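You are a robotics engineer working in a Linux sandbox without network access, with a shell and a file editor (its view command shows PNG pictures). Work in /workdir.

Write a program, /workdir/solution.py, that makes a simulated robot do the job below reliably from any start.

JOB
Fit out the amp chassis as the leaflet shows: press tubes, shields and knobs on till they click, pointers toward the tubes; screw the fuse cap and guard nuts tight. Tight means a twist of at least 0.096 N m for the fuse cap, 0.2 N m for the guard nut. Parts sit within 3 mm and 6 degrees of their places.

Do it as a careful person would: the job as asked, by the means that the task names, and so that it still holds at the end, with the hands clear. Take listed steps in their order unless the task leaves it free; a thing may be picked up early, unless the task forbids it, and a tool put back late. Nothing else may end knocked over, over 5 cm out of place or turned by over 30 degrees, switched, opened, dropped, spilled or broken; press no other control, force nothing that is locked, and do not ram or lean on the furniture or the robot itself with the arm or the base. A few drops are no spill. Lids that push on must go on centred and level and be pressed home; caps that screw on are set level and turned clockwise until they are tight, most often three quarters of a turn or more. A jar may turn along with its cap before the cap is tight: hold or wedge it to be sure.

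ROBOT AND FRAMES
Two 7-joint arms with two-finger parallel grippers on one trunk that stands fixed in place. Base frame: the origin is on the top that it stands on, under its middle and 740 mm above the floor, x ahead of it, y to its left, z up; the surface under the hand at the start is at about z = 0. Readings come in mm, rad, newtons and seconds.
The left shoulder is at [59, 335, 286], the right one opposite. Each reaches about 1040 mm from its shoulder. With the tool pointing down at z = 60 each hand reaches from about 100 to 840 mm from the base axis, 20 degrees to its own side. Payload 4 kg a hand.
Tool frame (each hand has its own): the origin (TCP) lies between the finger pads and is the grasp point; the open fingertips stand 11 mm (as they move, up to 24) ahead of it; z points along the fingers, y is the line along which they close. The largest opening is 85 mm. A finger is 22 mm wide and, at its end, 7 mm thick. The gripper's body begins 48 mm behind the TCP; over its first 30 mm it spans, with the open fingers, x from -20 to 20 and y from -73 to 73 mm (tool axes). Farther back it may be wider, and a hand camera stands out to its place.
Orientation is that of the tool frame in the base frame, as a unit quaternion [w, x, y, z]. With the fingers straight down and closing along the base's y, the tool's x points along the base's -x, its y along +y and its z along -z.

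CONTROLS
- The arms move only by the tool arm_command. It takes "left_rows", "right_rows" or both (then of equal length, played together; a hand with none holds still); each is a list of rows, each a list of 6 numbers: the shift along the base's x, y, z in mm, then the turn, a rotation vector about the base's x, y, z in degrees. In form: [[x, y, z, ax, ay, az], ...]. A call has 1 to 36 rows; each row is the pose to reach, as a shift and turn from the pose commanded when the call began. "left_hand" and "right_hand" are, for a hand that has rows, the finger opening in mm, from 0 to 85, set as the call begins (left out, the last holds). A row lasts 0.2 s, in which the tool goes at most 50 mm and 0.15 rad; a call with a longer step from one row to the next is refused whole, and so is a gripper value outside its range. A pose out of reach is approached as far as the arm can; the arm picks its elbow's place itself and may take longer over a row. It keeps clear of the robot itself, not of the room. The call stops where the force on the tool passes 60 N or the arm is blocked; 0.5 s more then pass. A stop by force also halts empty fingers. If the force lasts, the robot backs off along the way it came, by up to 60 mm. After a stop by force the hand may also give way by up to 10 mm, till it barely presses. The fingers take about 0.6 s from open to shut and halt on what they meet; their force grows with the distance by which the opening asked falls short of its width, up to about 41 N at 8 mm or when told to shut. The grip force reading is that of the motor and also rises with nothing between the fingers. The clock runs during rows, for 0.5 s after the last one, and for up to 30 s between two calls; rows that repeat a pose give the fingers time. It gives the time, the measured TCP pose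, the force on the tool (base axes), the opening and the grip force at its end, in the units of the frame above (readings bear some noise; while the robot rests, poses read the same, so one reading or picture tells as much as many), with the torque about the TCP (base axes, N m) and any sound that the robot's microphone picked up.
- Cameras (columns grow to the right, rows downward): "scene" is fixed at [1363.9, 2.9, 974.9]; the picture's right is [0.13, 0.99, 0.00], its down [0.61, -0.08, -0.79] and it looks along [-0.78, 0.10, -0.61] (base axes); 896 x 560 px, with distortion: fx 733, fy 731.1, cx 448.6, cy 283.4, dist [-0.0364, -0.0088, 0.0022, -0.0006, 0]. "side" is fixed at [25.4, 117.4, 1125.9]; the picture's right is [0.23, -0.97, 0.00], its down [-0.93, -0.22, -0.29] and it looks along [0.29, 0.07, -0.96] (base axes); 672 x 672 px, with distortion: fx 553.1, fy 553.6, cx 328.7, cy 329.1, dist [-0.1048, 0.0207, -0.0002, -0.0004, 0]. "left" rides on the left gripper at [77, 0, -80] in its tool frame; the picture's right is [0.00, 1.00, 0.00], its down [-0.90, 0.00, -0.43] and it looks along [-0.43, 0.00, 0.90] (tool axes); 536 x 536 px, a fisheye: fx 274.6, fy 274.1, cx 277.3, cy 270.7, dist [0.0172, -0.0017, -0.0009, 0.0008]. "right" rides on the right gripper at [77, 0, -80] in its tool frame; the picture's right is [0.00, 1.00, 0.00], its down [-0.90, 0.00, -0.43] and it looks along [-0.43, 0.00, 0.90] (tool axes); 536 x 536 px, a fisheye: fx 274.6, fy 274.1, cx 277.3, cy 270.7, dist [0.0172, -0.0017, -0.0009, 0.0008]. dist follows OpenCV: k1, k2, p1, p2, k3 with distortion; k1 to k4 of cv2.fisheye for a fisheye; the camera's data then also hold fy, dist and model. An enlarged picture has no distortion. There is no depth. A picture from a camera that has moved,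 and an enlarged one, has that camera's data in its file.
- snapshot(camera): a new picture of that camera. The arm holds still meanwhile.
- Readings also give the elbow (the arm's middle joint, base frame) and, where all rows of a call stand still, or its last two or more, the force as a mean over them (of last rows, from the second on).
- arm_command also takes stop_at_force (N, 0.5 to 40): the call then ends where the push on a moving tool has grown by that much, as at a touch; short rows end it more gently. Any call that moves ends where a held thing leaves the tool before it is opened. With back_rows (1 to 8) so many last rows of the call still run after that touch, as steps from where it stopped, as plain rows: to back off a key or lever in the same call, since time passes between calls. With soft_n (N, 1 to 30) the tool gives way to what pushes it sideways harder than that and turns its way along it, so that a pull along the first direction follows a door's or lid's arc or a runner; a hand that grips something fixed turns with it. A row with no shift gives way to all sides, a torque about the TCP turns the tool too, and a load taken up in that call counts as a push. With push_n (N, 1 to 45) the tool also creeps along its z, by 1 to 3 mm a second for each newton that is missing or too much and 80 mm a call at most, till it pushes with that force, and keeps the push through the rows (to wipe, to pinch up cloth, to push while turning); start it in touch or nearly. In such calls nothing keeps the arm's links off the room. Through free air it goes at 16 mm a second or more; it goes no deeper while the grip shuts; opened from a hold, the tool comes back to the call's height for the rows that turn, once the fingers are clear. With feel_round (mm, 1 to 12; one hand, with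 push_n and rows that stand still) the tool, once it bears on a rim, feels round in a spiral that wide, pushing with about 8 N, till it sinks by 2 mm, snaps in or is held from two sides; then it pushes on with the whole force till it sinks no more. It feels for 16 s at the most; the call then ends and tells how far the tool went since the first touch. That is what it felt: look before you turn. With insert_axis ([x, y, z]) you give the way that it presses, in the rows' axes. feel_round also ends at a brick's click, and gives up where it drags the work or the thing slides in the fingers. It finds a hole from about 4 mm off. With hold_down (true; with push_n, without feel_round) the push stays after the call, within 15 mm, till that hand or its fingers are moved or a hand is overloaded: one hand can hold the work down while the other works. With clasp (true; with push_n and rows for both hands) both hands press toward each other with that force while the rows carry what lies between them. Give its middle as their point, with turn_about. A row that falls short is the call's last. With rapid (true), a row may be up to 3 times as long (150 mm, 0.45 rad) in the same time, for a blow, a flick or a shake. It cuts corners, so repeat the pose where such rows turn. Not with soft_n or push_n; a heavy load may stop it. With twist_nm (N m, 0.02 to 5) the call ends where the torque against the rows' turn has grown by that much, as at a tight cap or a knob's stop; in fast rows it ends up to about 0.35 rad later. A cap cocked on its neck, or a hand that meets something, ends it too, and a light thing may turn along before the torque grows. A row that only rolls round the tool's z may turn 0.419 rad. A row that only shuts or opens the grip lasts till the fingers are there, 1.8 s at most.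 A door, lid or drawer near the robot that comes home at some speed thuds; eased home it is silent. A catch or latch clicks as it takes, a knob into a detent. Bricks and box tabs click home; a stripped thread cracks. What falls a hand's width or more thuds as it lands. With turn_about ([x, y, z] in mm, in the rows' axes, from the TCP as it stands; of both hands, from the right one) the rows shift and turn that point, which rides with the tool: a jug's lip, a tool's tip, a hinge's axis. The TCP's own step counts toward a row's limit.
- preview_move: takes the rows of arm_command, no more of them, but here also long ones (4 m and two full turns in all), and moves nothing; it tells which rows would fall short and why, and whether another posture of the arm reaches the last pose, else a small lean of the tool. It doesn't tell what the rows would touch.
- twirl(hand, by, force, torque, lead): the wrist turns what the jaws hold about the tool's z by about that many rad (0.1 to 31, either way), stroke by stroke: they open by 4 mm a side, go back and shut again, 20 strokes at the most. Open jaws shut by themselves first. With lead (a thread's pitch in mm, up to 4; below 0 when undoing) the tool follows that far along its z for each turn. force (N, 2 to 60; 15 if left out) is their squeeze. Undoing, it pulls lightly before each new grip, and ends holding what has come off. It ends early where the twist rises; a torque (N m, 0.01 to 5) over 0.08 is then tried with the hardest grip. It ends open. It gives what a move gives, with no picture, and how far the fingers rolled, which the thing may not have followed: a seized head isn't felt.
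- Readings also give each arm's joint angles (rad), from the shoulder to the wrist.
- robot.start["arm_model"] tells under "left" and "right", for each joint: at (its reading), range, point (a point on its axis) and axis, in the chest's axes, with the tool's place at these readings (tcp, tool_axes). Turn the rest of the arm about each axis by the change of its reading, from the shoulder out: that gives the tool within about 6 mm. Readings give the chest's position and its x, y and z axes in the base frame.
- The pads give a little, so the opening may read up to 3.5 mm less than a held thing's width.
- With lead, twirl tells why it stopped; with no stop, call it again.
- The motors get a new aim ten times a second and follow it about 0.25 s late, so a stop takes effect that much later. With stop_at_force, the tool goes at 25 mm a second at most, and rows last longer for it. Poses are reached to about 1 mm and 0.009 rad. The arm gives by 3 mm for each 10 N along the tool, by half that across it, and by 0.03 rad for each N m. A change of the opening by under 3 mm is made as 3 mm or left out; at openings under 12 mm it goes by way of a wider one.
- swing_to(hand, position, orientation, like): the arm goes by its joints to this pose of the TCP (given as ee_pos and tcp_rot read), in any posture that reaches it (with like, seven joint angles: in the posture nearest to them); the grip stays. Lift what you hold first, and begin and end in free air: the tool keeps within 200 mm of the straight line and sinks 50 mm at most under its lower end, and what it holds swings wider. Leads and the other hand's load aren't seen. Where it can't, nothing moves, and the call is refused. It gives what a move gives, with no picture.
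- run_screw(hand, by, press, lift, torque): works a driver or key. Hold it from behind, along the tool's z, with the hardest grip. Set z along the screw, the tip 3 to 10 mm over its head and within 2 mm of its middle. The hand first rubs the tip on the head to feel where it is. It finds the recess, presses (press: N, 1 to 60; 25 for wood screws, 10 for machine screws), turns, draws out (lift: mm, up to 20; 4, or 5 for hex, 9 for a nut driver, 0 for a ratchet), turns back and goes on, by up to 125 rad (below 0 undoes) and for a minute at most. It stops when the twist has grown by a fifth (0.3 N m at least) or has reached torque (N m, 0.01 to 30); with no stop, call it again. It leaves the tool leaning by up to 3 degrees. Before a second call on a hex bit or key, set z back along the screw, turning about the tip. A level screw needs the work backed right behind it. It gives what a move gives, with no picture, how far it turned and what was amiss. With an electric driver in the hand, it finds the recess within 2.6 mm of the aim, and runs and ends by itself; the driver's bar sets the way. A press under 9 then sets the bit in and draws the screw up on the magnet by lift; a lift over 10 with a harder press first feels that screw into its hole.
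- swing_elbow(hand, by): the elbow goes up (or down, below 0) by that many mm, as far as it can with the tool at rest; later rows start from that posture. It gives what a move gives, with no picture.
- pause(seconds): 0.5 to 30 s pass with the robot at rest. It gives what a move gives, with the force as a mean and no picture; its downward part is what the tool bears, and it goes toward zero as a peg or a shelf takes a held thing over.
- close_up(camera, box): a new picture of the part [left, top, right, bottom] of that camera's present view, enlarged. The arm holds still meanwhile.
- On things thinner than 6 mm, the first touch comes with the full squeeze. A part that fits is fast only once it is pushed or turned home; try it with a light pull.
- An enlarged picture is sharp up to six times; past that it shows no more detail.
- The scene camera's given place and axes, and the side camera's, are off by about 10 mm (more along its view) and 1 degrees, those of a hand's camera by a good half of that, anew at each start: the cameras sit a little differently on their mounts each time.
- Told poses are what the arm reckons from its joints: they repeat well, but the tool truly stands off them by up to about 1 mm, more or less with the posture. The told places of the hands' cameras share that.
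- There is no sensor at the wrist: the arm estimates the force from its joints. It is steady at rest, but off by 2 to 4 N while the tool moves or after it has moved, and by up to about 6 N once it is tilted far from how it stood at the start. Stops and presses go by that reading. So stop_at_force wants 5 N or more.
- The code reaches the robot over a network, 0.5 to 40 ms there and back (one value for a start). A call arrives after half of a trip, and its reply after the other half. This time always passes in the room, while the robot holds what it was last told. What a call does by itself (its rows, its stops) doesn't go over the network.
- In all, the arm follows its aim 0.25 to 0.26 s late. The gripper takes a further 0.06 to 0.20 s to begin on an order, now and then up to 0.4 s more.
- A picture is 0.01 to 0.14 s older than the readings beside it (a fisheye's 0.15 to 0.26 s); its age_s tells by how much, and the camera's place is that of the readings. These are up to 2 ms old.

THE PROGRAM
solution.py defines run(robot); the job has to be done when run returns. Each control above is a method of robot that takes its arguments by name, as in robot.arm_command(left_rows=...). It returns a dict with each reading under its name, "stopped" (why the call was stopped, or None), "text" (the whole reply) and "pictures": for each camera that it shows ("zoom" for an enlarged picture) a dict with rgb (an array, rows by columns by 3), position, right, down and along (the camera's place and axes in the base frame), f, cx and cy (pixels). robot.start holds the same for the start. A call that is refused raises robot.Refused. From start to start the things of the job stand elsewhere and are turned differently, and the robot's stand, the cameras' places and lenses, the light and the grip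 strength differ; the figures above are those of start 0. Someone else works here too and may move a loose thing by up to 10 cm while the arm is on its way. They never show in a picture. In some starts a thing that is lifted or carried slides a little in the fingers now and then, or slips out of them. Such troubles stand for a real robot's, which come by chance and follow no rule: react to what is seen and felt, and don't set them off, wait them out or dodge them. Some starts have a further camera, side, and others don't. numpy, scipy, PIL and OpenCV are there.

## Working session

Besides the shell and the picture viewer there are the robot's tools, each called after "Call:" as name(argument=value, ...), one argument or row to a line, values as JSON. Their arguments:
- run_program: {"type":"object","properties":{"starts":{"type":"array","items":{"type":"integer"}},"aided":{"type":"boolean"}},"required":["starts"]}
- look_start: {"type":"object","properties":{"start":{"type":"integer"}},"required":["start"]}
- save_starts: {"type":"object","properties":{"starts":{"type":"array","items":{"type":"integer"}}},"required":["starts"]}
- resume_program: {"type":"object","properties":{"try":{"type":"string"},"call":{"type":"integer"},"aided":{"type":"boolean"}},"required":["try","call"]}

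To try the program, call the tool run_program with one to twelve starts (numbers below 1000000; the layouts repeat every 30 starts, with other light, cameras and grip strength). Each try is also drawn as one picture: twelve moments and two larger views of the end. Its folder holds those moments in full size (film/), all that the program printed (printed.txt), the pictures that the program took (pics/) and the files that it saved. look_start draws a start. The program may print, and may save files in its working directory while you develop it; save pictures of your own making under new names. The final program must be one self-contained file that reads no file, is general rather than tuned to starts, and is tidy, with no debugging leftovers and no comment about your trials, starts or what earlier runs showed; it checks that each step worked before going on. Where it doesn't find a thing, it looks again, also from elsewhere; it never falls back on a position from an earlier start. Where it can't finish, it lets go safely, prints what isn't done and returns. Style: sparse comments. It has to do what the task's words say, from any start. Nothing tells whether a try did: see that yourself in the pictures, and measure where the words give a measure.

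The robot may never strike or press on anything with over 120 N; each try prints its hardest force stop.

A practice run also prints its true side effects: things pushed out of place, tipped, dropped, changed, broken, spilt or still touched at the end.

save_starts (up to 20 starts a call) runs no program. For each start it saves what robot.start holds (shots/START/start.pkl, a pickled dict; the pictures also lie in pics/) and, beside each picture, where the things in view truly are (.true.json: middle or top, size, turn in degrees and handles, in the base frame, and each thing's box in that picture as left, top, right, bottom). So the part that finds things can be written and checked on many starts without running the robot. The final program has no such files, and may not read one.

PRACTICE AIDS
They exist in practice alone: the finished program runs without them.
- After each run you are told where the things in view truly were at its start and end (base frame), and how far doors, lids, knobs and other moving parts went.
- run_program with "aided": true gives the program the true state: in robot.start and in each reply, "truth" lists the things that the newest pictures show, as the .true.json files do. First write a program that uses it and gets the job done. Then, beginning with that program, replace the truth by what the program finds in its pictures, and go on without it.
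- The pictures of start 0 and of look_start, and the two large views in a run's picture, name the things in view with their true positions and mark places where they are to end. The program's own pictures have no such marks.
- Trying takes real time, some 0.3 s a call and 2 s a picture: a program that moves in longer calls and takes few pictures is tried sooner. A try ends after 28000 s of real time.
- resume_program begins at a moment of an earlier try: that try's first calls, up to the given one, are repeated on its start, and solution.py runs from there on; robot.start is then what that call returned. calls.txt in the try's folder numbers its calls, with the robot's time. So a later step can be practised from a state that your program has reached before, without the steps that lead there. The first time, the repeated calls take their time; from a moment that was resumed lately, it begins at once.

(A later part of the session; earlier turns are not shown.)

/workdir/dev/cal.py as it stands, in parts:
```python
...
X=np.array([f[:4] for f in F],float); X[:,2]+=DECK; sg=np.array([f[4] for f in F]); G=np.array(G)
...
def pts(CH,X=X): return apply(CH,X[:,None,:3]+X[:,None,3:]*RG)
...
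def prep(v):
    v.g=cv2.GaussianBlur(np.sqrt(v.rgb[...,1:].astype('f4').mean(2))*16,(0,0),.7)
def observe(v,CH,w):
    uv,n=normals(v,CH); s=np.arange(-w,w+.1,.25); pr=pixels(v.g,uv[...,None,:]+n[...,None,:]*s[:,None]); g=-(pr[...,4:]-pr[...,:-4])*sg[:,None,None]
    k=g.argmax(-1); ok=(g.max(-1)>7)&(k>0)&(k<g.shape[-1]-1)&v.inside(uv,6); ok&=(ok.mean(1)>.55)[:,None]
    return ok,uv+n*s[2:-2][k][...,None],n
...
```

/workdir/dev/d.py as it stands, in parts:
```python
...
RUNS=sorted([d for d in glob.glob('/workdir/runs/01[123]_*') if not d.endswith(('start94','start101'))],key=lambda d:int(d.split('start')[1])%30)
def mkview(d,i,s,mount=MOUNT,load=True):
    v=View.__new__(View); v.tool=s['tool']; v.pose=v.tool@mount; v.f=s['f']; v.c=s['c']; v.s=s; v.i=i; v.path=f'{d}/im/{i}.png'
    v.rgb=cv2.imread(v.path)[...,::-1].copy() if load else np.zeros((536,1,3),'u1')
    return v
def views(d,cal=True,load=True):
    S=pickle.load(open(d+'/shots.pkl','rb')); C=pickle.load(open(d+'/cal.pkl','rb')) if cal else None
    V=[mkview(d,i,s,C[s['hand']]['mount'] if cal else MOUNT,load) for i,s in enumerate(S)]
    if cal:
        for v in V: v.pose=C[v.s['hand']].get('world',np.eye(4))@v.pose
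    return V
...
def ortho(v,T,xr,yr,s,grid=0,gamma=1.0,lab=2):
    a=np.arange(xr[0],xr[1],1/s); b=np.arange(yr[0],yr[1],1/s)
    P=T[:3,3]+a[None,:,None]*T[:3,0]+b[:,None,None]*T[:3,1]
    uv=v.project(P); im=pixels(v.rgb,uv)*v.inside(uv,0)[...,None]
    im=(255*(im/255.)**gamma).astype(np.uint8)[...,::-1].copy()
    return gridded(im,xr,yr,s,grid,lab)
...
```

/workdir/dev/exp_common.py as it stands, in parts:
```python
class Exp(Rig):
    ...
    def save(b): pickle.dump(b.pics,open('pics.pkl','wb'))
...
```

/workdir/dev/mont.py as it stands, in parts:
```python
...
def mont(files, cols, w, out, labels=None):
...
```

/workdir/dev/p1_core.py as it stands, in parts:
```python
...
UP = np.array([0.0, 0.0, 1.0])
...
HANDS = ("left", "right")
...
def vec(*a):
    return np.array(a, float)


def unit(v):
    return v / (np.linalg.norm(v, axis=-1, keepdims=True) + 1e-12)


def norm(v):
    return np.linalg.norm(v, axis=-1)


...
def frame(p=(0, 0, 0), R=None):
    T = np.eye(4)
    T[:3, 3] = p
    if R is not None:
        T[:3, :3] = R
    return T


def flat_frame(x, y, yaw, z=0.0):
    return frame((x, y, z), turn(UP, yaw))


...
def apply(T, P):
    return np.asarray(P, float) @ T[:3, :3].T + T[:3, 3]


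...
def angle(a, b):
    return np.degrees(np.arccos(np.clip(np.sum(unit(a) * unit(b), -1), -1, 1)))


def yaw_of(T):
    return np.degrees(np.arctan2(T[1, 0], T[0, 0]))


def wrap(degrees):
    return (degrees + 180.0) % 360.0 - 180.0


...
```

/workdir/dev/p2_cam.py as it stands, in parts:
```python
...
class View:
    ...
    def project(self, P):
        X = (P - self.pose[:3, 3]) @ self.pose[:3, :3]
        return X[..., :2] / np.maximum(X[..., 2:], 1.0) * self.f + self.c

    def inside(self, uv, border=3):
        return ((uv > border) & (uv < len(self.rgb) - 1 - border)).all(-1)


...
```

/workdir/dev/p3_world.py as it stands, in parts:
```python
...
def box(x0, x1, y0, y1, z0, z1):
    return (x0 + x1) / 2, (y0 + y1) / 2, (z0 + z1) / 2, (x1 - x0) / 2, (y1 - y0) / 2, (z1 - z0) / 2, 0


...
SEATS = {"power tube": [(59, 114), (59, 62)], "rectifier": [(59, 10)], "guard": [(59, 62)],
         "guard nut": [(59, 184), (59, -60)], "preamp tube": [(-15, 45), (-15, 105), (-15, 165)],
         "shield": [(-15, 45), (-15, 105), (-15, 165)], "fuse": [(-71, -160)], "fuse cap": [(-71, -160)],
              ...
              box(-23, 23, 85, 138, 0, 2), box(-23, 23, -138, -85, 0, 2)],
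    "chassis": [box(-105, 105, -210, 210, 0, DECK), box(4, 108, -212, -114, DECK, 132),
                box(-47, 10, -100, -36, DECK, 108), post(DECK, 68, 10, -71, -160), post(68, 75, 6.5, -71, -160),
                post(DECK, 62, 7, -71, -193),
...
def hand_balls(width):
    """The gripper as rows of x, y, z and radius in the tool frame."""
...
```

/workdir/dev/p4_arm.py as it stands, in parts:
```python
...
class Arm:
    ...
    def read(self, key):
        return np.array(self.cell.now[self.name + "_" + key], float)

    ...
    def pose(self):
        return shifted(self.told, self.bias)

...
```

View /workdir/start0/pics/000_scene.png

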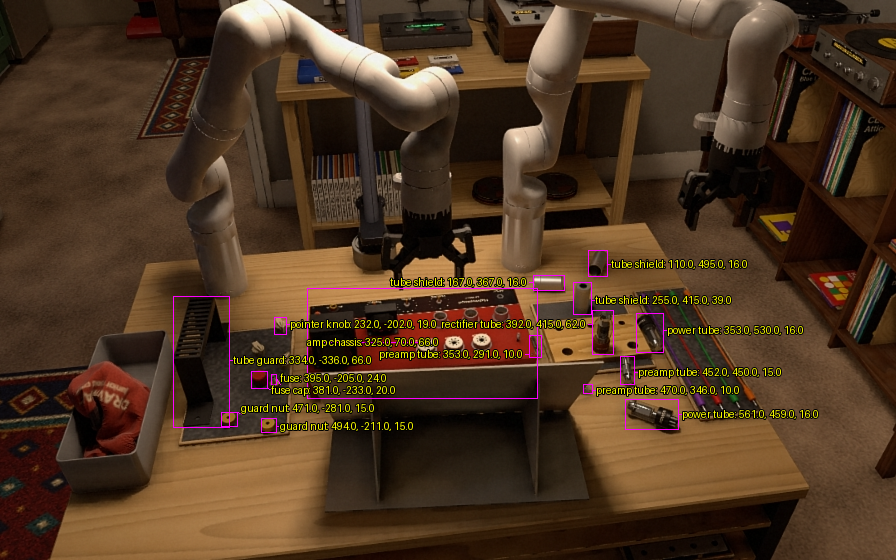

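```bash
cd /workdir; cat dev/mont.py dev/truth.py dev/show.sh; ls view | head -50; cat > /tmp/a.py <<'E'
exec(open('/workdir/dev/d.py').read())
d=RUNS[3]; V=views(d)
print(d,[ (v.i,v.s['tag']) for v in V])
for t in V[20].s['truth']: print(t)
S=[v for v in V if v.s['tag']=='survey'][:6]
im=np.vstack([np.hstack([v.rgb for v in S[:3]]),np.hstack([v.rgb for v in S[3:6]])])
cv2.imwrite('/workdir/view/a.png',im[...,::-1]); print([v.f for v in S], im.shape)
E
python3 /tmp/a.py
```

```text
import sys, cv2, numpy as np
def mont(files, cols, w, out, labels=None):
    ims=[]
    for i,f in enumerate(files):
        im=cv2.imread(f) if isinstance(f,str) else f
        if im is None: continue
        s=w/im.shape[1]
        im=cv2.resize(im,(w,int(im.shape[0]*s)),interpolation=cv2.INTER_AREA if s<1 else cv2.INTER_CUBIC)
        lab=labels[i] if labels else (f if isinstance(f,str) else '')
        cv2.putText(im,str(lab)[-30:],(4,14),0,0.45,(0,255,255),1)
        ims.append(im)
    h=max(i.shape[0] for i in ims)
    rows=(len(ims)+cols-1)//cols
    M=np.zeros((rows*h,cols*w,3),np.uint8)
    for k,im in enumerate(ims):
        M[(k//cols)*h:(k//cols)*h+im.shape[0],(k%cols)*w:(k%cols+1)*w]=im
    cv2.imwrite(out,M)
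if __name__=='__main__':
    mont(sys.argv[4:],int(sys.argv[2]),int(sys.argv[3]),sys.argv[1])
import json,glob
def truth(s):
    T={}
    for f in sorted(glob.glob(f'/workdir/shots/{s%30}/pics/*.true.json')):
        for t in json.load(open(f))['things']:
            T[(t['name'],tuple(t['centre']))]=t
    return [T[k] for k in sorted(T)]
#!/bin/bash
# show logs and pictures of the last N run folders
cd /workdir; for d in $(ls -d runs/* | tail -$1); do echo "## $d"; grep -v ^swing $d/log.txt | tr -d ',' ; done; python3 - <<F
import sys,glob,os; sys.path.insert(0,'dev')
import pickle; from mont import mont
L=sum([pickle.load(open(d+'/pics.pkl','rb')) for d in sorted(glob.glob('runs/*'))[-$1:] if os.path.exists(d+'/pics.pkl')],[])
if L: mont([l['rgb'][...,::-1].copy() for l in L],7,270,'view/m1.png',list(range(99)))
F
m1.png
m2.png
m3.png
/workdir/runs/011_start93 [(0, 'start'), (1, 'start'), (2, 'chassis'), (3, 'chassis'), (4, 'chassis'), (5, 'chassis'), (6, 'chassis'), (7, 'chassis'), (8, 'chassis'), (9, 'chassis'), (10, 'survey'), (11, 'survey'), (12, 'survey'), (13, 'survey'), (14, 'survey'), (15, 'survey'), (16, 'survey'), (17, 'power tube'), (18, 'power tube'), (19, 'power tube'), (20, 'preamp tube'), (21, 'preamp tube'), (22, 'preamp tube'), (23, 'preamp tube'), (24, 'preamp tube'), (25, 'rectifier tube'), (26, 'rectifier tube'), (27, 'rectifier tube'), (28, 'power tube'), (29, 'power tube'), (30, 'power tube'), (31, 'preamp tube'), (32, 'preamp tube'), (33, 'preamp tube'), (34, 'tube shield'), (35, 'tube shield'), (36, 'tube shield'), (37, 'tube shield'), (38, 'tube shield'), (39, 'tube shield'), (40, 'tube shield'), (41, 'tube shield'), (42, 'tube shield'), (43, 'chassis'), (44, 'chassis'), (45, 'chassis'), (46, 'chassis'), (47, 'chassis'), (48, 'chassis'), (49, 'chassis'),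 (50, 'chassis'), (51, 'survey'), (52, 'survey'), (53, 'survey'), (54, 'survey'), (55, 'survey'), (56, 'survey'), (57, 'survey'), (58, 'tube guard'), (59, 'tube guard'), (60, 'tube guard'), (61, 'fuse cap'), (62, 'fuse cap'), (63, 'fuse cap'), (64, 'fuse'), (65, 'fuse'), (66, 'fuse'), (67, 'guard nut'), (68, 'guard nut'), (69, 'guard nut'), (70, 'guard nut'), (71, 'guard nut'), (72, 'guard nut'), (73, 'pointer knob'), (74, 'pointer knob'), (75, 'pointer knob')]
{'name': 'amp chassis', 'centre': [321.0, -36.0, 66.0], 'size': [420.0, 210.0, 132.0], 'yaw': -88.0, 'tilt': 0, 'foot_top_z': [0.0, 132.0]}
{'name': 'tube guard', 'centre': [365.0, -432.0, 66.0], 'size': [276.0, 46.0, 115.0], 'yaw': 0.0, 'tilt': 0, 'foot_top_z': [8.0, 123.0]}
{'name': 'fuse', 'centre': [395.0, -305.0, 24.0], 'size': [6.0, 6.0, 32.0], 'yaw': -90.0, 'tilt': 0, 'foot_top_z': [8.0, 40.0]}
{'name': 'rectifier tube', 'centre': [465.0, 332.0, 20.0], 'size': [38.0, 38.0, 103.0], 'yaw': -21.0, 'tilt': 96, 'foot_top_z': [-9.0, 50.0]}
{'name': 'power tube', 'centre': [464.0, 390.0, 19.0], 'size': [33.0, 33.0, 94.0], 'yaw': -29.0, 'tilt': 86, 'foot_top_z': [-8.0, 45.0]}
{'name': 'power tube', 'centre': [392.0, 250.0, 57.0], 'size': [33.0, 33.0, 94.0], 'yaw': -90.0, 'tilt': 0, 'foot_top_z': [10.0, 104.0]}
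{'name': 'guard nut', 'centre': [463.0, -262.0, 7.0], 'size': [25.0, 25.0, 13.0], 'yaw': -87.0, 'tilt': 0, 'foot_top_z': [0.0, 13.0]}
{'name': 'guard nut', 'centre': [519.0, -270.0, 8.0], 'size': [25.0, 25.0, 13.0], 'yaw': -116.0, 'tilt': 14, 'foot_top_z': [-2.0, 19.0]}
{'name': 'preamp tube', 'centre': [521.0, 221.0, 10.0], 'size': [21.0, 21.0, 59.0], 'yaw': -40.0, 'tilt': 89, 'foot_top_z': [-5.0, 25.0]}
{'name': 'preamp tube', 'centre': [342.0, 196.0, 10.0], 'size': [21.0, 21.0, 59.0], 'yaw': -104.0, 'tilt': 91, 'foot_top_z': [-5.0, 25.0]}
{'name': 'preamp tube', 'centre': [388.0, 431.0, 10.0], 'size': [21.0, 21.0, 59.0], 'yaw': 89.0, 'tilt': 91, 'foot_top_z': [-4.0, 25.0]}
{'name': 'tube shield', 'centre': [238.0, 401.0, 24.0], 'size': [32.0, 32.0, 62.0], 'yaw': 11.0, 'tilt': 90, 'foot_top_z': [6.0, 42.0]}
{'name': 'tube shield', 'centre': [255.0, 315.0, 39.0], 'size': [32.0, 32.0, 62.0], 'yaw': -90.0, 'tilt': 0, 'foot_top_z': [8.0, 71.0]}
{'name': 'tube shield', 'centre': [239.0, 251.0, 24.0], 'size': [32.0, 32.0, 62.0], 'yaw': -58.0, 'tilt': 90, 'foot_top_z': [6.0, 42.0]}
{'name': 'fuse cap', 'centre': [386.0, -336.0, 20.0], 'size': [24.0, 24.0, 23.0], 'yaw': -161.0, 'tilt': 0, 'foot_top_z': [8.0, 31.0]}
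{'name': 'pointer knob', 'centre': [207.0, -308.0, 11.0], 'size': [23.0, 32.0, 21.0], 'yaw': -175.0, 'tilt': 0, 'foot_top_z': [0.0, 21.0]}
[235.0, 235.0, 235.0, 235.0, 235.0, 235.0] (1072, 1608, 3)
```

View /workdir/view/a.png

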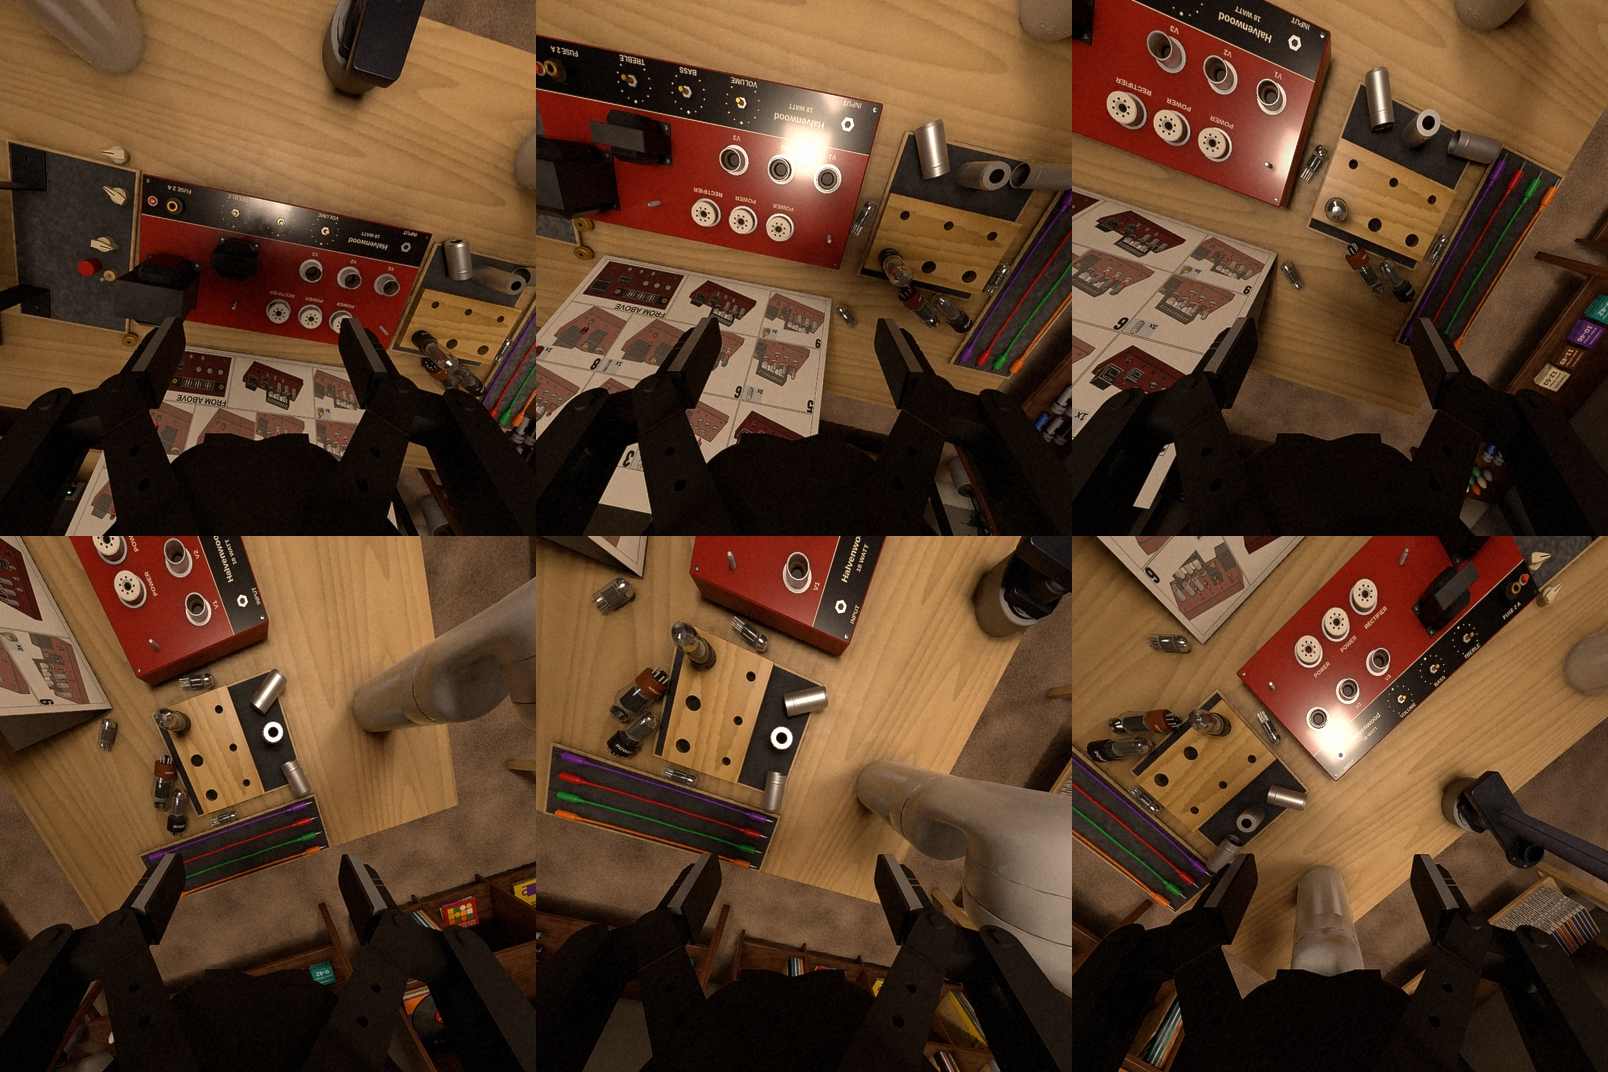

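```bash
cd /workdir; cat > /tmp/a.py <<'E'
exec(open('/workdir/dev/d.py').read())
A=[]
for d in RUNS:
    C=pickle.load(open(d+'/cal.pkl','rb')); A.append([C[h]['x'] for h in HANDS])
    print(d[-8:],int(d.split('start')[1])%30,C['left']['x'][6:].round(1),C['right']['x'][6:].round(1),round(C['left']['err'],2),round(C['right']['err'],2))
A=np.array(A); print(A.mean(0)); print(A.std(0)); print((A[:,0]-A[:,1]).std(0))
E
python3 /tmp/a.py
```

```text
_start90 0 [ 0.1  0.4 -0.1 -0.   0.6 -0.4] [-1.8  1.  -1.2 -0.1  0.6  0. ] 0.48 0.27
_start91 1 [-0.2 -0.4  0.8 -0.5 -0.1 -1.2] [-0.8  1.2 -0.7  0.2  0.   0. ] 0.46 0.25
_start92 2 [-2.1  0.3  0.6  0.3  0.2 -0.1] [-1.2 -0.8 -0.3  0.1  0.7 -0.2] 0.25 0.25
_start93 3 [-1.4 -0.2  0.3 -0.5  0.2 -0.9] [-0.8 -1.1 -0.5 -0.3  0.1 -1. ] 0.25 0.25
start124 4 [-1.  -1.1  0.1 -0.2  0.6 -0.8] [-0.6  0.3 -0.5 -0.1  0.6  0.2] 0.26 0.49
_start95 5 [-0.  -0.3  0.7  0.2  0.4 -0.7] [-0.3  1.  -0.9 -0.1  0.4 -0.8] 0.25 0.47
_start96 6 [-1.2  0.9  0.7 -0.2  0.1 -0.2] [-0.5 -0.  -1.5 -0.3 -0.8  0.9] 0.25 0.27
_start97 7 [-0.5 -0.9  0.3  0.2 -0.3 -1.3] [ 0.2 -0.1 -0.2  0.1 -0.2 -1.5] 0.25 0.26
_start98 8 [-1.5 -1.3  0.4  0.   0.3 -0.5] [-0.  -0.1 -0.8 -0.4  0.3  0.4] 0.25 0.25
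_start99 9 [-1.5  1.6  1.4  0.4 -0.   0. ] [-1.8 -0.4 -0.6 -0.   0.1 -0.4] 0.25 0.45
start100 10 [-0.2 -0.8  1.7 -0.6  0.4 -0. ] [-0.5  0.8  0.1  0.4 -0.  -0.4] 0.46 0.26
start131 11 [-3.4  1.4  1.3 -0.   1.4  0.4] [-2.2 -0.6 -0.6 -0.1  0.3 -0.2] 0.32 0.48
start102 12 [-1.8  0.6  0.6  0.   0.7 -0.6] [-1.4 -1.3 -0.4 -0.1  0.1 -1.1] 0.26 0.25
start103 13 [-0.8  0.5  0.7 -0.5  0.3 -1.1] [-1.9 -0.9 -0.5 -0.3  0.4 -1.5] 0.26 0.27
start104 14 [-2.3  1.   0.3  0.  -0.3 -1.1] [-1.4 -0.9 -0.9 -0.5 -0.  -1.1] 0.26 0.26
start105 15 [-1.5  0.9  0.7  0.2 -0.1  1.9] [-1.1  0.  -0.7  0.1 -0.1  2.1] 0.26 0.25
start106 16 [-1.6  0.6  0.3  0.2  0.1  0.5] [-1.9  0.1 -0.6  0.5  0.7 -0.5] 0.25 0.25
start107 17 [-0.4  0.7  0.3  0.6 -0.1 -1. ] [-1.1  1.2 -0.9  0.2 -0.  -1.3] 0.26 0.25
start108 18 [-1.2  0.8  0.8 -0.2  0.9  0.1] [-2.7 -0.  -1.2 -0.6  1.   0. ] 0.25 0.26
start109 19 [-2.5  0.5  0.8  0.3  0.5 -0. ] [-1.3 -1.4  0.2  0.2  0.7 -1. ] 0.25 0.25
start110 20 [-1.1  0.9  0.6 -0.3  0.9 -1.8] [-1.7 -0.  -0.9 -0.4  0.7 -1.6] 0.25 0.25
start111 21 [-0.6  0.6  0.7 -0.4  0.  -0.6] [-2.2 -1.6 -0.3 -0.6 -0.5 -2. ] 0.46 0.5
start112 22 [0.  0.6 0.7 0.  0.  1.8] [-1.6  1.7 -1.1  0.1  0.9  1.9] 0.49 0.25
start113 23 [-1.2  1.2  0.7 -0.5 -0.5  2.1] [-1.2 -0.3 -0.7 -0.1 -0.5  1.6] 0.25 0.27
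start114 24 [-0.8  1.3  1.5 -0.2  0.4  2.3] [-1.9  0.5 -0.5 -0.2  0.1  2. ] 0.25 0.25
start115 25 [-0.5 -2.5 -0.6 -1.1 -0.1 -0.1] [-0.4 -1.  -0.8 -0.4  0.4  0. ] 0.28 0.25
start116 26 [-1.9 -0.1  0.4 -0.7  0.5 -0.1] [-1.3 -0.8  0.5 -0.1  0.4  0.5] 0.25 0.26
start117 27 [ 1.2  0.5  0.3  0.2 -0.5  2.8] [ 1.5 -0.6 -0.9  0.3 -0.8  3. ] 0.25 0.25
start118 28 [-2.6  0.9  0.8 -0.1  0.5 -0.9] [-2.2 -1.1  0.  -0.5  0.4 -1.6] 0.25 0.25
start119 29 [-1.8 -0.6  0.4  0.2  1.  -0.1] [ 0.3  0.1 -1.9 -0.4  0.2  0.2] 0.25 0.26
[[ 0.95  0.38  0.04  0.21  0.04  0.04 -1.14  0.26  0.6  -0.1   0.27 -0.05]
 [-0.27 -1.24  0.74  0.22  0.43 -0.25 -1.13 -0.17 -0.64 -0.12  0.21 -0.1 ]]
[[3.91 3.45 7.09 1.76 1.95 1.44 0.95 0.91 0.45 0.37 0.44 1.14]
 [4.39 3.11 5.62 1.68 1.66 1.97 0.89 0.85 0.49 0.29 0.45 1.23]]
[6.27 4.87 9.24 2.53 2.4  2.33 0.97 1.29 0.58 0.38 0.42 0.6 ]
```

```bash
cd /workdir; cat > /tmp/a.py <<'E'
exec(open('/workdir/dev/cal.py').read().split("if __name__")[0])
N=np.zeros((len(X),4,4)); B=np.zeros((len(X),4))
for d in RUNS:
    C=pickle.load(open(d+'/cal.pkl','rb')); S=pickle.load(open(d+'/shots.pkl','rb'))
    for h in HANDS:
        V=[mkview(d,i,s,C[h]['mount']) for i,s in enumerate(S) if s['hand']==h and s['tag']=='chassis']; CH=C[h]['chassis']; sh=[];rad=[]
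        for v in V:
            prep(v); ok,m,n=observe(v,CH,2); uv=v.project(pts(CH)); r=np.sum((m-uv)*n,-1)
            J=np.stack([np.sum((v.project(pts(CH,X+.1*np.eye(4)[k]))-uv)*n,-1)*10 for k in range(4)],-1)
            w=ok/(1+(r/.5)**2)
            if C[h]['err']<.35: N+=np.einsum('fp,fpi,fpj->fij',w,J,J); B+=np.einsum('fp,fpi,fp->fi',w,J,r)
            sh.append(np.linalg.lstsq(np.c_[n[ok],np.ones(ok.sum()),(np.ones_like(r)*sg[:,None])[ok]],r[ok],rcond=None)[0])
        if d in RUNS[:3]: print(d[-8:],h,round(C[h]['err'],2),np.mean(sh,0),np.std(sh,0))
dX=np.linalg.solve(N+1e-3*np.eye(4),B[...,None])[...,0]
for f,x in zip(X,dX):
    if f[3]>1.3: print(f,x)
for g in range(10): print(g,dX[(G==g)&(X[:,3]<1.3)].mean(0) if ((G==g)&(X[:,3]<1.3)).any() else '')
np.save('/tmp/dX.npy',dX)
E
python3 /tmp/a.py
```

```text
_start90 left 0.48 [ 0.    0.05 -0.01  0.39] [0.32 0.23 0.09 0.09]
_start90 right 0.27 [-0.05  0.04 -0.05  0.32] [0.18 0.18 0.12 0.12]
_start91 left 0.46 [ 0.01  0.   -0.04  0.26] [0.34 0.27 0.13 0.07]
_start91 right 0.25 [ 0.   -0.05 -0.08  0.04] [0.2  0.18 0.11 0.11]
_start92 left 0.25 [-0.01 -0.01 -0.08  0.16] [0.2  0.07 0.09 0.09]
_start92 right 0.25 [ 0.01  0.03 -0.1   0.11] [0.19 0.22 0.11 0.06]
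[ 59.   114.    56.2   19.65] [ 0.    0.01 -0.05  0.02]
[ 59.  114.   66.    4.4] [ 0.02  0.01 -0.01 -0.07]
[59.   62.   56.2  19.65] [ 0.    0.01 -0.08  0.  ]
[59.  62.  66.   4.4] [ 0.02 -0.   -0.02 -0.07]
[59.   10.   56.2  19.65] [ 0.01 -0.01 -0.09  0.  ]
[59.  10.  66.   4.4] [ 0.02 -0.   -0.02 -0.07]
[-15.  165.   55.   17.6] [-0.   -0.01  0.02  0.04]
[-15.  165.   72.   11.7] [ 0.    0.04 -0.1  -0.09]
[-15.  105.   55.   17.6] [-0.01  0.   -0.01  0.03]
[-15.  105.   72.   11.7] [ 0.    0.01 -0.13 -0.09]
[-15.   45.   55.   17.6] [-0.01 -0.   -0.01  0.01]
[-15.   45.   72.   11.7] [ 0.01 -0.   -0.12 -0.08]
[-77.   50.   70.    2.3] [-0.01  0.01  0.01  0.  ]
[-57.5  50.   54.    1.6] [-0.04  0.    0.02 -0.01]
[-77.  -15.   70.    2.3] [-0.   -0.    0.01  0.01]
[-57.5 -15.   54.    1.6] [-0.03  0.01  0.03  0.05]
[-77.  -80.   70.    2.3] [-0.03 -0.02 -0.03  0.02]
[-57.5 -80.   54.    1.6] [-0.03 -0.01  0.01  0.03]
[ -71.  -160.    75.     6.4] [-0.05 -0.01 -0.11  0.03]
[ -71.  -160.    75.     4.4] [-0.03 -0.01  0.05 -0.02]
[ -71.  -193.    55.5    6.9] [-0.08  0.02  0.17  0.06]
0 [ 0.    0.01  0.02 -0.06]
1 [-0.   -0.    0.   -0.05]
2 [-0.   -0.   -0.   -0.05]
3 
4 
5 
6 [ 0.01  0.    0.01 -0.05]
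7 [ 0.01 -0.    0.   -0.05]
8 [ 0.01 -0.01 -0.01 -0.02]
9 
```

```bash
cd /workdir; python3 - <<'E'
import re
s=open('dev/p3_world.py').read()
s=s.replace('(59, ','(58, ').replace('(-15, 45)','(-16, 45)').replace('(-15, 105)','(-16, 105)').replace('(-15, 165)','(-16, 165)').replace('-71, -1','-72, -1').replace('(-77, ','(-78, ')
s=s.replace('box(4, 108, -212','box(3, 107, -212').replace('box(-47, 10,','box(-48, 9,')
open('dev/p3_world.py','w').write(s)
E
grep -n "SEATS =" -A4 dev/p3_world.py
cat > /tmp/a.py <<'E'
exec(open('/workdir/dev/cal.py').read().split("if __name__")[0])
X=X+np.load('/tmp/dX.npy'); X[:,0]-=1; np.save('/workdir/dev/chassisX.npy',X)
for d in RUNS:
    C=pickle.load(open(d+'/cal.pkl','rb')); S=pickle.load(open(d+'/shots.pkl','rb'))
    if 'CH' in C: continue
    t=[t for t in S[0]['truth'] if t['name']=='amp chassis'][0]
    for h in HANDS: C[h]['chassis']=C[h]['chassis']@frame((1,0,0))
    y=yaw_of(C['left']['chassis']); y+=wrap(yaw_of(C['right']['chassis'])-y)/2
    m=sum(C[h]['chassis'][:2,3] for h in HANDS)/2
    CH=flat_frame(*(.75*vec(*t['centre'][:2])+.25*m),y); C['CH']=CH
    for h in HANDS: C[h]['world']=frame(apply(CH,(0,40,60))-apply(C[h]['chassis'],(0,40,60)))
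    pickle.dump(C,open(d+'/cal.pkl','wb'))
for d in RUNS:
    S=pickle.load(open(d+'/shots.pkl','rb'))
    same=all([t['name'] for t in s['truth']]==[t['name'] for t in S[0]['truth']] for s in S)
    mv=[round(max(norm(vec(*s['truth'][k]['centre'])-t['centre']) for s in S)) for k,t in enumerate(S[0]['truth'])] if same else [len(s['truth']) for s in S]
    print(d[-8:],same,mv,sum(t['name']=='pointer knob' for t in S[0]['truth']))
E
python3 /tmp/a.py
```

```text
14:SEATS = {"power tube": [(58, 114), (58, 62)], "rectifier": [(58, 10)], "guard": [(58, 62)],
15-         "guard nut": [(58, 184), (58, -60)], "preamp tube": [(-16, 45), (-16, 105), (-16, 165)],
16-         "shield": [(-16, 45), (-16, 105), (-16, 165)], "fuse": [(-72, -160)], "fuse cap": [(-72, -160)],
17-         "knob": [(-78, 50), (-78, -15), (-78, -80)]}
18-
_start90 True [0, 0, 0, 0, 0, 0, 0, 0, 0, 0, 0, 0, 0, 0, 0, 0] 1
_start91 True [0, 0, 0, 0, 0, 0, 0, 0, 0, 0, 0, 0, 0, 94, 0, 0] 1
_start92 True [0, 0, 0, 0, 0, 0, 0, 0, 0, 0, 0, 0, 0, 0, 0, 0] 1
_start93 True [0, 0, 0, 0, 0, 0, 0, 0, 0, 0, 0, 0, 0, 0, 0, 0] 1
start124 True [0, 0, 0, 0, 0, 0, 0, 0, 0, 0, 0, 0, 0, 0, 0, 0] 1
_start95 True [0, 0, 0, 0, 0, 0, 0, 0, 0, 0, 0, 0, 0, 0, 0, 0] 1
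_start96 True [0, 0, 0, 0, 0, 0, 0, 0, 0, 0, 0, 0, 0, 0, 0, 0] 1
_start97 True [0, 0, 0, 0, 0, 0, 0, 0, 0, 0, 0, 0, 0, 0, 0, 0] 1
_start98 True [0, 0, 0, 0, 0, 0, 0, 0, 0, 0, 0, 0, 0, 0, 0, 0] 1
_start99 True [0, 0, 0, 0, 0, 0, 0, 0, 0, 0, 0, 0, 0, 0, 0, 0] 1
start100 True [0, 0, 0, 0, 0, 0, 0, 0, 0, 0, 0, 0, 0, 0, 0, 0] 1
start131 True [0, 0, 0, 0, 0, 0, 0, 0, 0, 0, 0, 0, 0, 0, 0, 0] 1
start102 False [16, 16, 16, 16, 16, 16, 16, 16, 16, 16, 16, 16, 16, 16, 16, 16, 16, 16, 16, 16, 16, 16, 16, 16, 16, 16, 16, 16, 16, 16, 16, 16, 16, 16, 16, 16, 16, 16, 16, 16, 16, 16, 16, 16, 16, 16, 16, 16, 16, 16, 16, 16, 16, 16, 16, 16, 16, 16, 16, 16, 16, 16, 16, 16, 16, 16, 16, 16, 16, 16, 16, 16, 16, 16, 16, 16, 16, 16, 16, 16] 2
start103 True [0, 0, 0, 0, 0, 0, 0, 0, 0, 0, 0, 0, 0, 0, 0, 0] 1
start104 True [0, 0, 0, 0, 0, 0, 0, 0, 0, 0, 0, 0, 0, 0, 0, 0] 1
start105 True [0, 0, 0, 0, 0, 0, 0, 0, 0, 0, 0, 0, 0, 0, 0, 0] 1
start106 True [0, 0, 0, 0, 0, 0, 0, 0, 0, 0, 0, 0, 0, 0, 0, 0] 1
start107 True [0, 0, 0, 0, 0, 0, 0, 0, 0, 0, 0, 0, 0, 0, 0, 0] 1
start108 True [0, 0, 0, 0, 0, 0, 0, 0, 0, 0, 0, 0, 0, 0, 0, 0] 1
start109 True [0, 0, 0, 0, 0, 0, 0, 0, 0, 0, 0, 0, 0, 0, 0, 0] 1
start110 True [0, 0, 0, 0, 0, 0, 0, 0, 0, 0, 0, 0, 0, 0, 0, 0] 1
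start111 True [0, 0, 0, 0, 0, 0, 0, 0, 0, 0, 0, 0, 0, 0, 0, 0] 1
start112 True [0, 0, 0, 0, 0, 0, 0, 0, 0, 0, 0, 0, 0, 0, 0, 0] 1
start113 True [0, 0, 0, 0, 0, 0, 0, 0, 0, 0, 0, 0, 0, 0, 0, 0] 1
start114 True [0, 0, 0, 0, 0, 0, 0, 0, 0, 0, 0, 0, 0, 0, 0, 0] 1
start115 True [0, 0, 0, 0, 0, 0, 0, 0, 0, 0, 0, 0, 0, 0, 0, 0] 1
start116 True [0, 0, 0, 0, 0, 0, 0, 0, 0, 0, 0, 0, 0, 0, 0, 0] 1
start117 True [0, 0, 0, 0, 0, 0, 0, 0, 0, 0, 0, 0, 0, 0, 0, 0] 1
start118 True [0, 0, 0, 0, 0, 0, 0, 0, 0, 0, 0, 0, 0, 0, 0, 0] 1
start119 True [0, 0, 0, 0, 0, 0, 0, 0, 0, 0, 0, 0, 0, 0, 0, 0] 1
```

```bash
cd /workdir; cat > dev/lab0.py <<'E'
# first labels: truth centres + azimuth by template alignment
exec(open('/workdir/dev/d.py').read())
NAME={'power tube':'power tube','rectifier tube':'rectifier','preamp tube':'preamp tube','tube shield':'shield','guard nut':'guard nut','fuse cap':'fuse cap','fuse':'fuse','pointer knob':'knob','tube guard':'guard'}
LEN={'power tube':94,'rectifier':103,'preamp tube':59,'shield':62.5,'guard nut':13,'fuse cap':23,'fuse':32,'knob':21,'guard':115}
RAD={'power tube':16.5,'rectifier':19,'preamp tube':10.5,'shield':16,'guard nut':12.5,'fuse cap':12,'fuse':3,'knob':12,'guard':115}
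def direction(az,t): az,t=np.radians([az,t]); return vec(np.sin(t)*np.cos(az),np.sin(t)*np.sin(az),np.cos(t))
def in_hand_area(v,uv):
    B=hand_balls(round(min(v.s['w'],85))); P=apply(v.tool,B[:,:3]); z=(P-v.pose[:3,3])@v.pose[:3,2]; k=z>25
    return (norm(v.project(P[k])-uv)<(B[k,3]+6)*v.f/z[k]+10).any()
def good(V,p,n=4,maxd=330):
    c=p['c']; out=[]
    for v in V[p['span'][0]:p['span'][1]]:
        r=c-v.pose[:3,3]; uv=v.project(c)
        if r@v.pose[:3,2]>50 and v.inside(uv,60) and not in_hand_area(v,uv) and not in_hand_area(v,uv+(0,30)): out.append((norm(r)/v.f*(1+(angle(r,-UP)/35)**2),v))
    return [v for _,v in sorted(out,key=lambda o:o[0])[:n]]
def patch(v,c,a,L,R,s=1):
    r=c-v.pose[:3,3]; y=unit(np.cross(r,a)); return ortho(v,frame(c,np.column_stack([a,y,np.cross(a,y)])),(-L,L+.01),(-R,R+.01),s)
if __name__=='__main__':
  DB={}
  for d in RUNS:
    V=views(d,load=False); P=[]
    for v in V:
        for t in v.s['truth']:
            if t['name'] not in NAME: continue
            m=[p for p in P if p['kind']==NAME[t['name']] and norm(p['c']-t['centre'])<3]
            if m: m[0]['seen'].append(v.i)
            else: P.append(dict(kind=NAME[t['name']],c=vec(*t['centre']),tilt=t['tilt'],yaw=t['yaw'],seen=[v.i]))
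    for p in P:
        p['span']=(p['seen'][0],p['seen'][-1]+1) if p['kind']=='shield' and d.endswith('t91') else (0,len(V)); del p['seen']
        p['az']=p['yaw']+90
    if len(P)!=15: print(d,[(p['kind'],p['c'],p['span']) for p in P])
    DB[d]=P
  for kind in ('power tube','rectifier','preamp tube','shield'):
    items=[]; L,R=LEN[kind]/2+4,RAD[kind]+3; azs=np.arange(0,360,3)
    for d in RUNS:
        V=views(d,load=False)
        for p in DB[d]:
            if p['kind']==kind and 55<p['tilt']<125:
                G=good(V,p,3); F=[]
                for v in G: v.rgb=cv2.GaussianBlur(cv2.imread(v.path)[...,::-1],(0,0),.8)
                for az in azs:
                    f=np.mean([np.sqrt(patch(v,p['c'],direction(az,p['tilt']),L,R,.7).astype('f4')) for v in G],0); f=f+f[::-1]; f-=f.mean((0,1)); F.append(f/np.linalg.norm(f))
                p['k']=int(round(p['az']/3))%120; items.append((p,np.array(F,'f4')))
    ref=[i for i in items if abs(i[0]['tilt']-90)<3][0]; M=ref[1][ref[0]['k']]
    for it in range(6):
        for p,F in items:
            sc=F.reshape(120,-1)@M.ravel()
            if it<3: p['k']=max((p['k'],(p['k']+60)%120),key=lambda k:sc[k])
            else: p['k']=sc.argmax()
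            p['sc']=sc[p['k']]; p['sc2']=sc[(p['k']+60)%120]
        M=np.mean([F[p['k']] for p,F in items],0); M/=np.linalg.norm(M)
    for p,F in items:
        dz=(p['k']*3-p['az']+90)%180-90
        p['az']=p['k']*3-(dz if abs(dz)<5 and abs(p['tilt']-90)<2 else 0)
    print(kind,len(items))
  pickle.dump(DB,open('/workdir/dev/db0.pkl','wb'))
E
python3 dev/lab0.py
cat > /tmp/b.py <<'E'
exec(open('/workdir/dev/lab0.py').read().split("if __name__")[0])
DB=pickle.load(open('/workdir/dev/db0.pkl','rb'))
for kinds,out,s in ((('power tube','rectifier'),'m1',1.6),(('preamp tube','shield'),'m2',1.9)):
    ims=[];lab=[]
    for kind in kinds:
        for n,d in enumerate(RUNS):
            V=views(d,load=False)
            for j,p in enumerate(DB[d]):
                if p['kind']==kind and 'k' in p:
                    v=good(V,p,1)[0]; v.rgb=cv2.imread(v.path)[...,::-1]; L,R=(58,24) if out=='m1' else (38,20)
                    im=patch(v,p['c'],direction(p['az'],p['tilt']),L,R,s); ims.append((255*(im/255.)**.65).astype('u1')); lab.append(f'{n}.{j}')
    mont(ims,8 if out=='m1' else 11,ims[0].shape[1],f'/workdir/view/{out}.png',lab)
E
python3 /tmp/b.py
```

```text
/workdir/runs/011_start91 [('guard', array([ 365., -482.,   66.]), (0, 79)), ('fuse', array([ 395., -355.,   24.]), (0, 79)), ('rectifier', array([392., 265.,  62.]), (0, 79)), ('power tube', array([539., 303.,  16.]), (0, 79)), ('power tube', array([392., 200.,  57.]), (0, 79)), ('guard nut', array([ 496., -363.,   15.]), (0, 79)), ('guard nut', array([ 515., -409.,   12.]), (0, 79)), ('preamp tube', array([325., 330.,  47.]), (0, 79)), ('preamp tube', array([421., 381.,  10.]), (0, 79)), ('preamp tube', array([269., 146.,  10.]), (0, 79)), ('shield', array([271., 336.,  24.]), (0, 79)), ('shield', array([165., 271.,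  16.]), (0, 79)), ('shield', array([181., 205.,  16.]), (0, 38)), ('fuse cap', array([ 444., -303.,   12.]), (0, 79)), ('knob', array([ 239., -345.,   19.]), (0, 79)), ('shield', array([ 93., 172.,  16.]), (38, 79))]
/workdir/runs/012_start102 [('guard', array([ 365., -282.,   66.]), (0, 80)), ('rectifier', array([463., 530.,  18.]), (0, 80)), ('power tube', array([474., 405.,  16.]), (0, 80)), ('power tube', array([392., 400.,  57.]), (0, 80)), ('guard nut', array([ 500., -128.,   15.]), (0, 80)), ('guard nut', array([ 420., -210.,   15.]), (0, 80)), ('preamp tube', array([272., 575.,  10.]), (0, 80)), ('preamp tube', array([325., 465.,  47.]), (0, 80)), ('preamp tube', array([287., 379.,  18.]), (0, 80)), ('shield', array([146., 573.,  16.]), (0, 80)), ('shield', array([163., 474.,  16.]), (0, 80)), ('shield', array([240., 347.,  16.]), (0, 80)), ('fuse cap', array([ 346., -105.,   12.]), (0, 80)), ('knob', array([ 198., -174.,   11.]), (0, 80)), ('knob', array([ 258., -189.,   19.]), (0, 80)), ('fuse', array([ 395., -155.,   24.]), (0, 80))]
power tube 37
rectifier 15
preamp tube 68
shield 83
```

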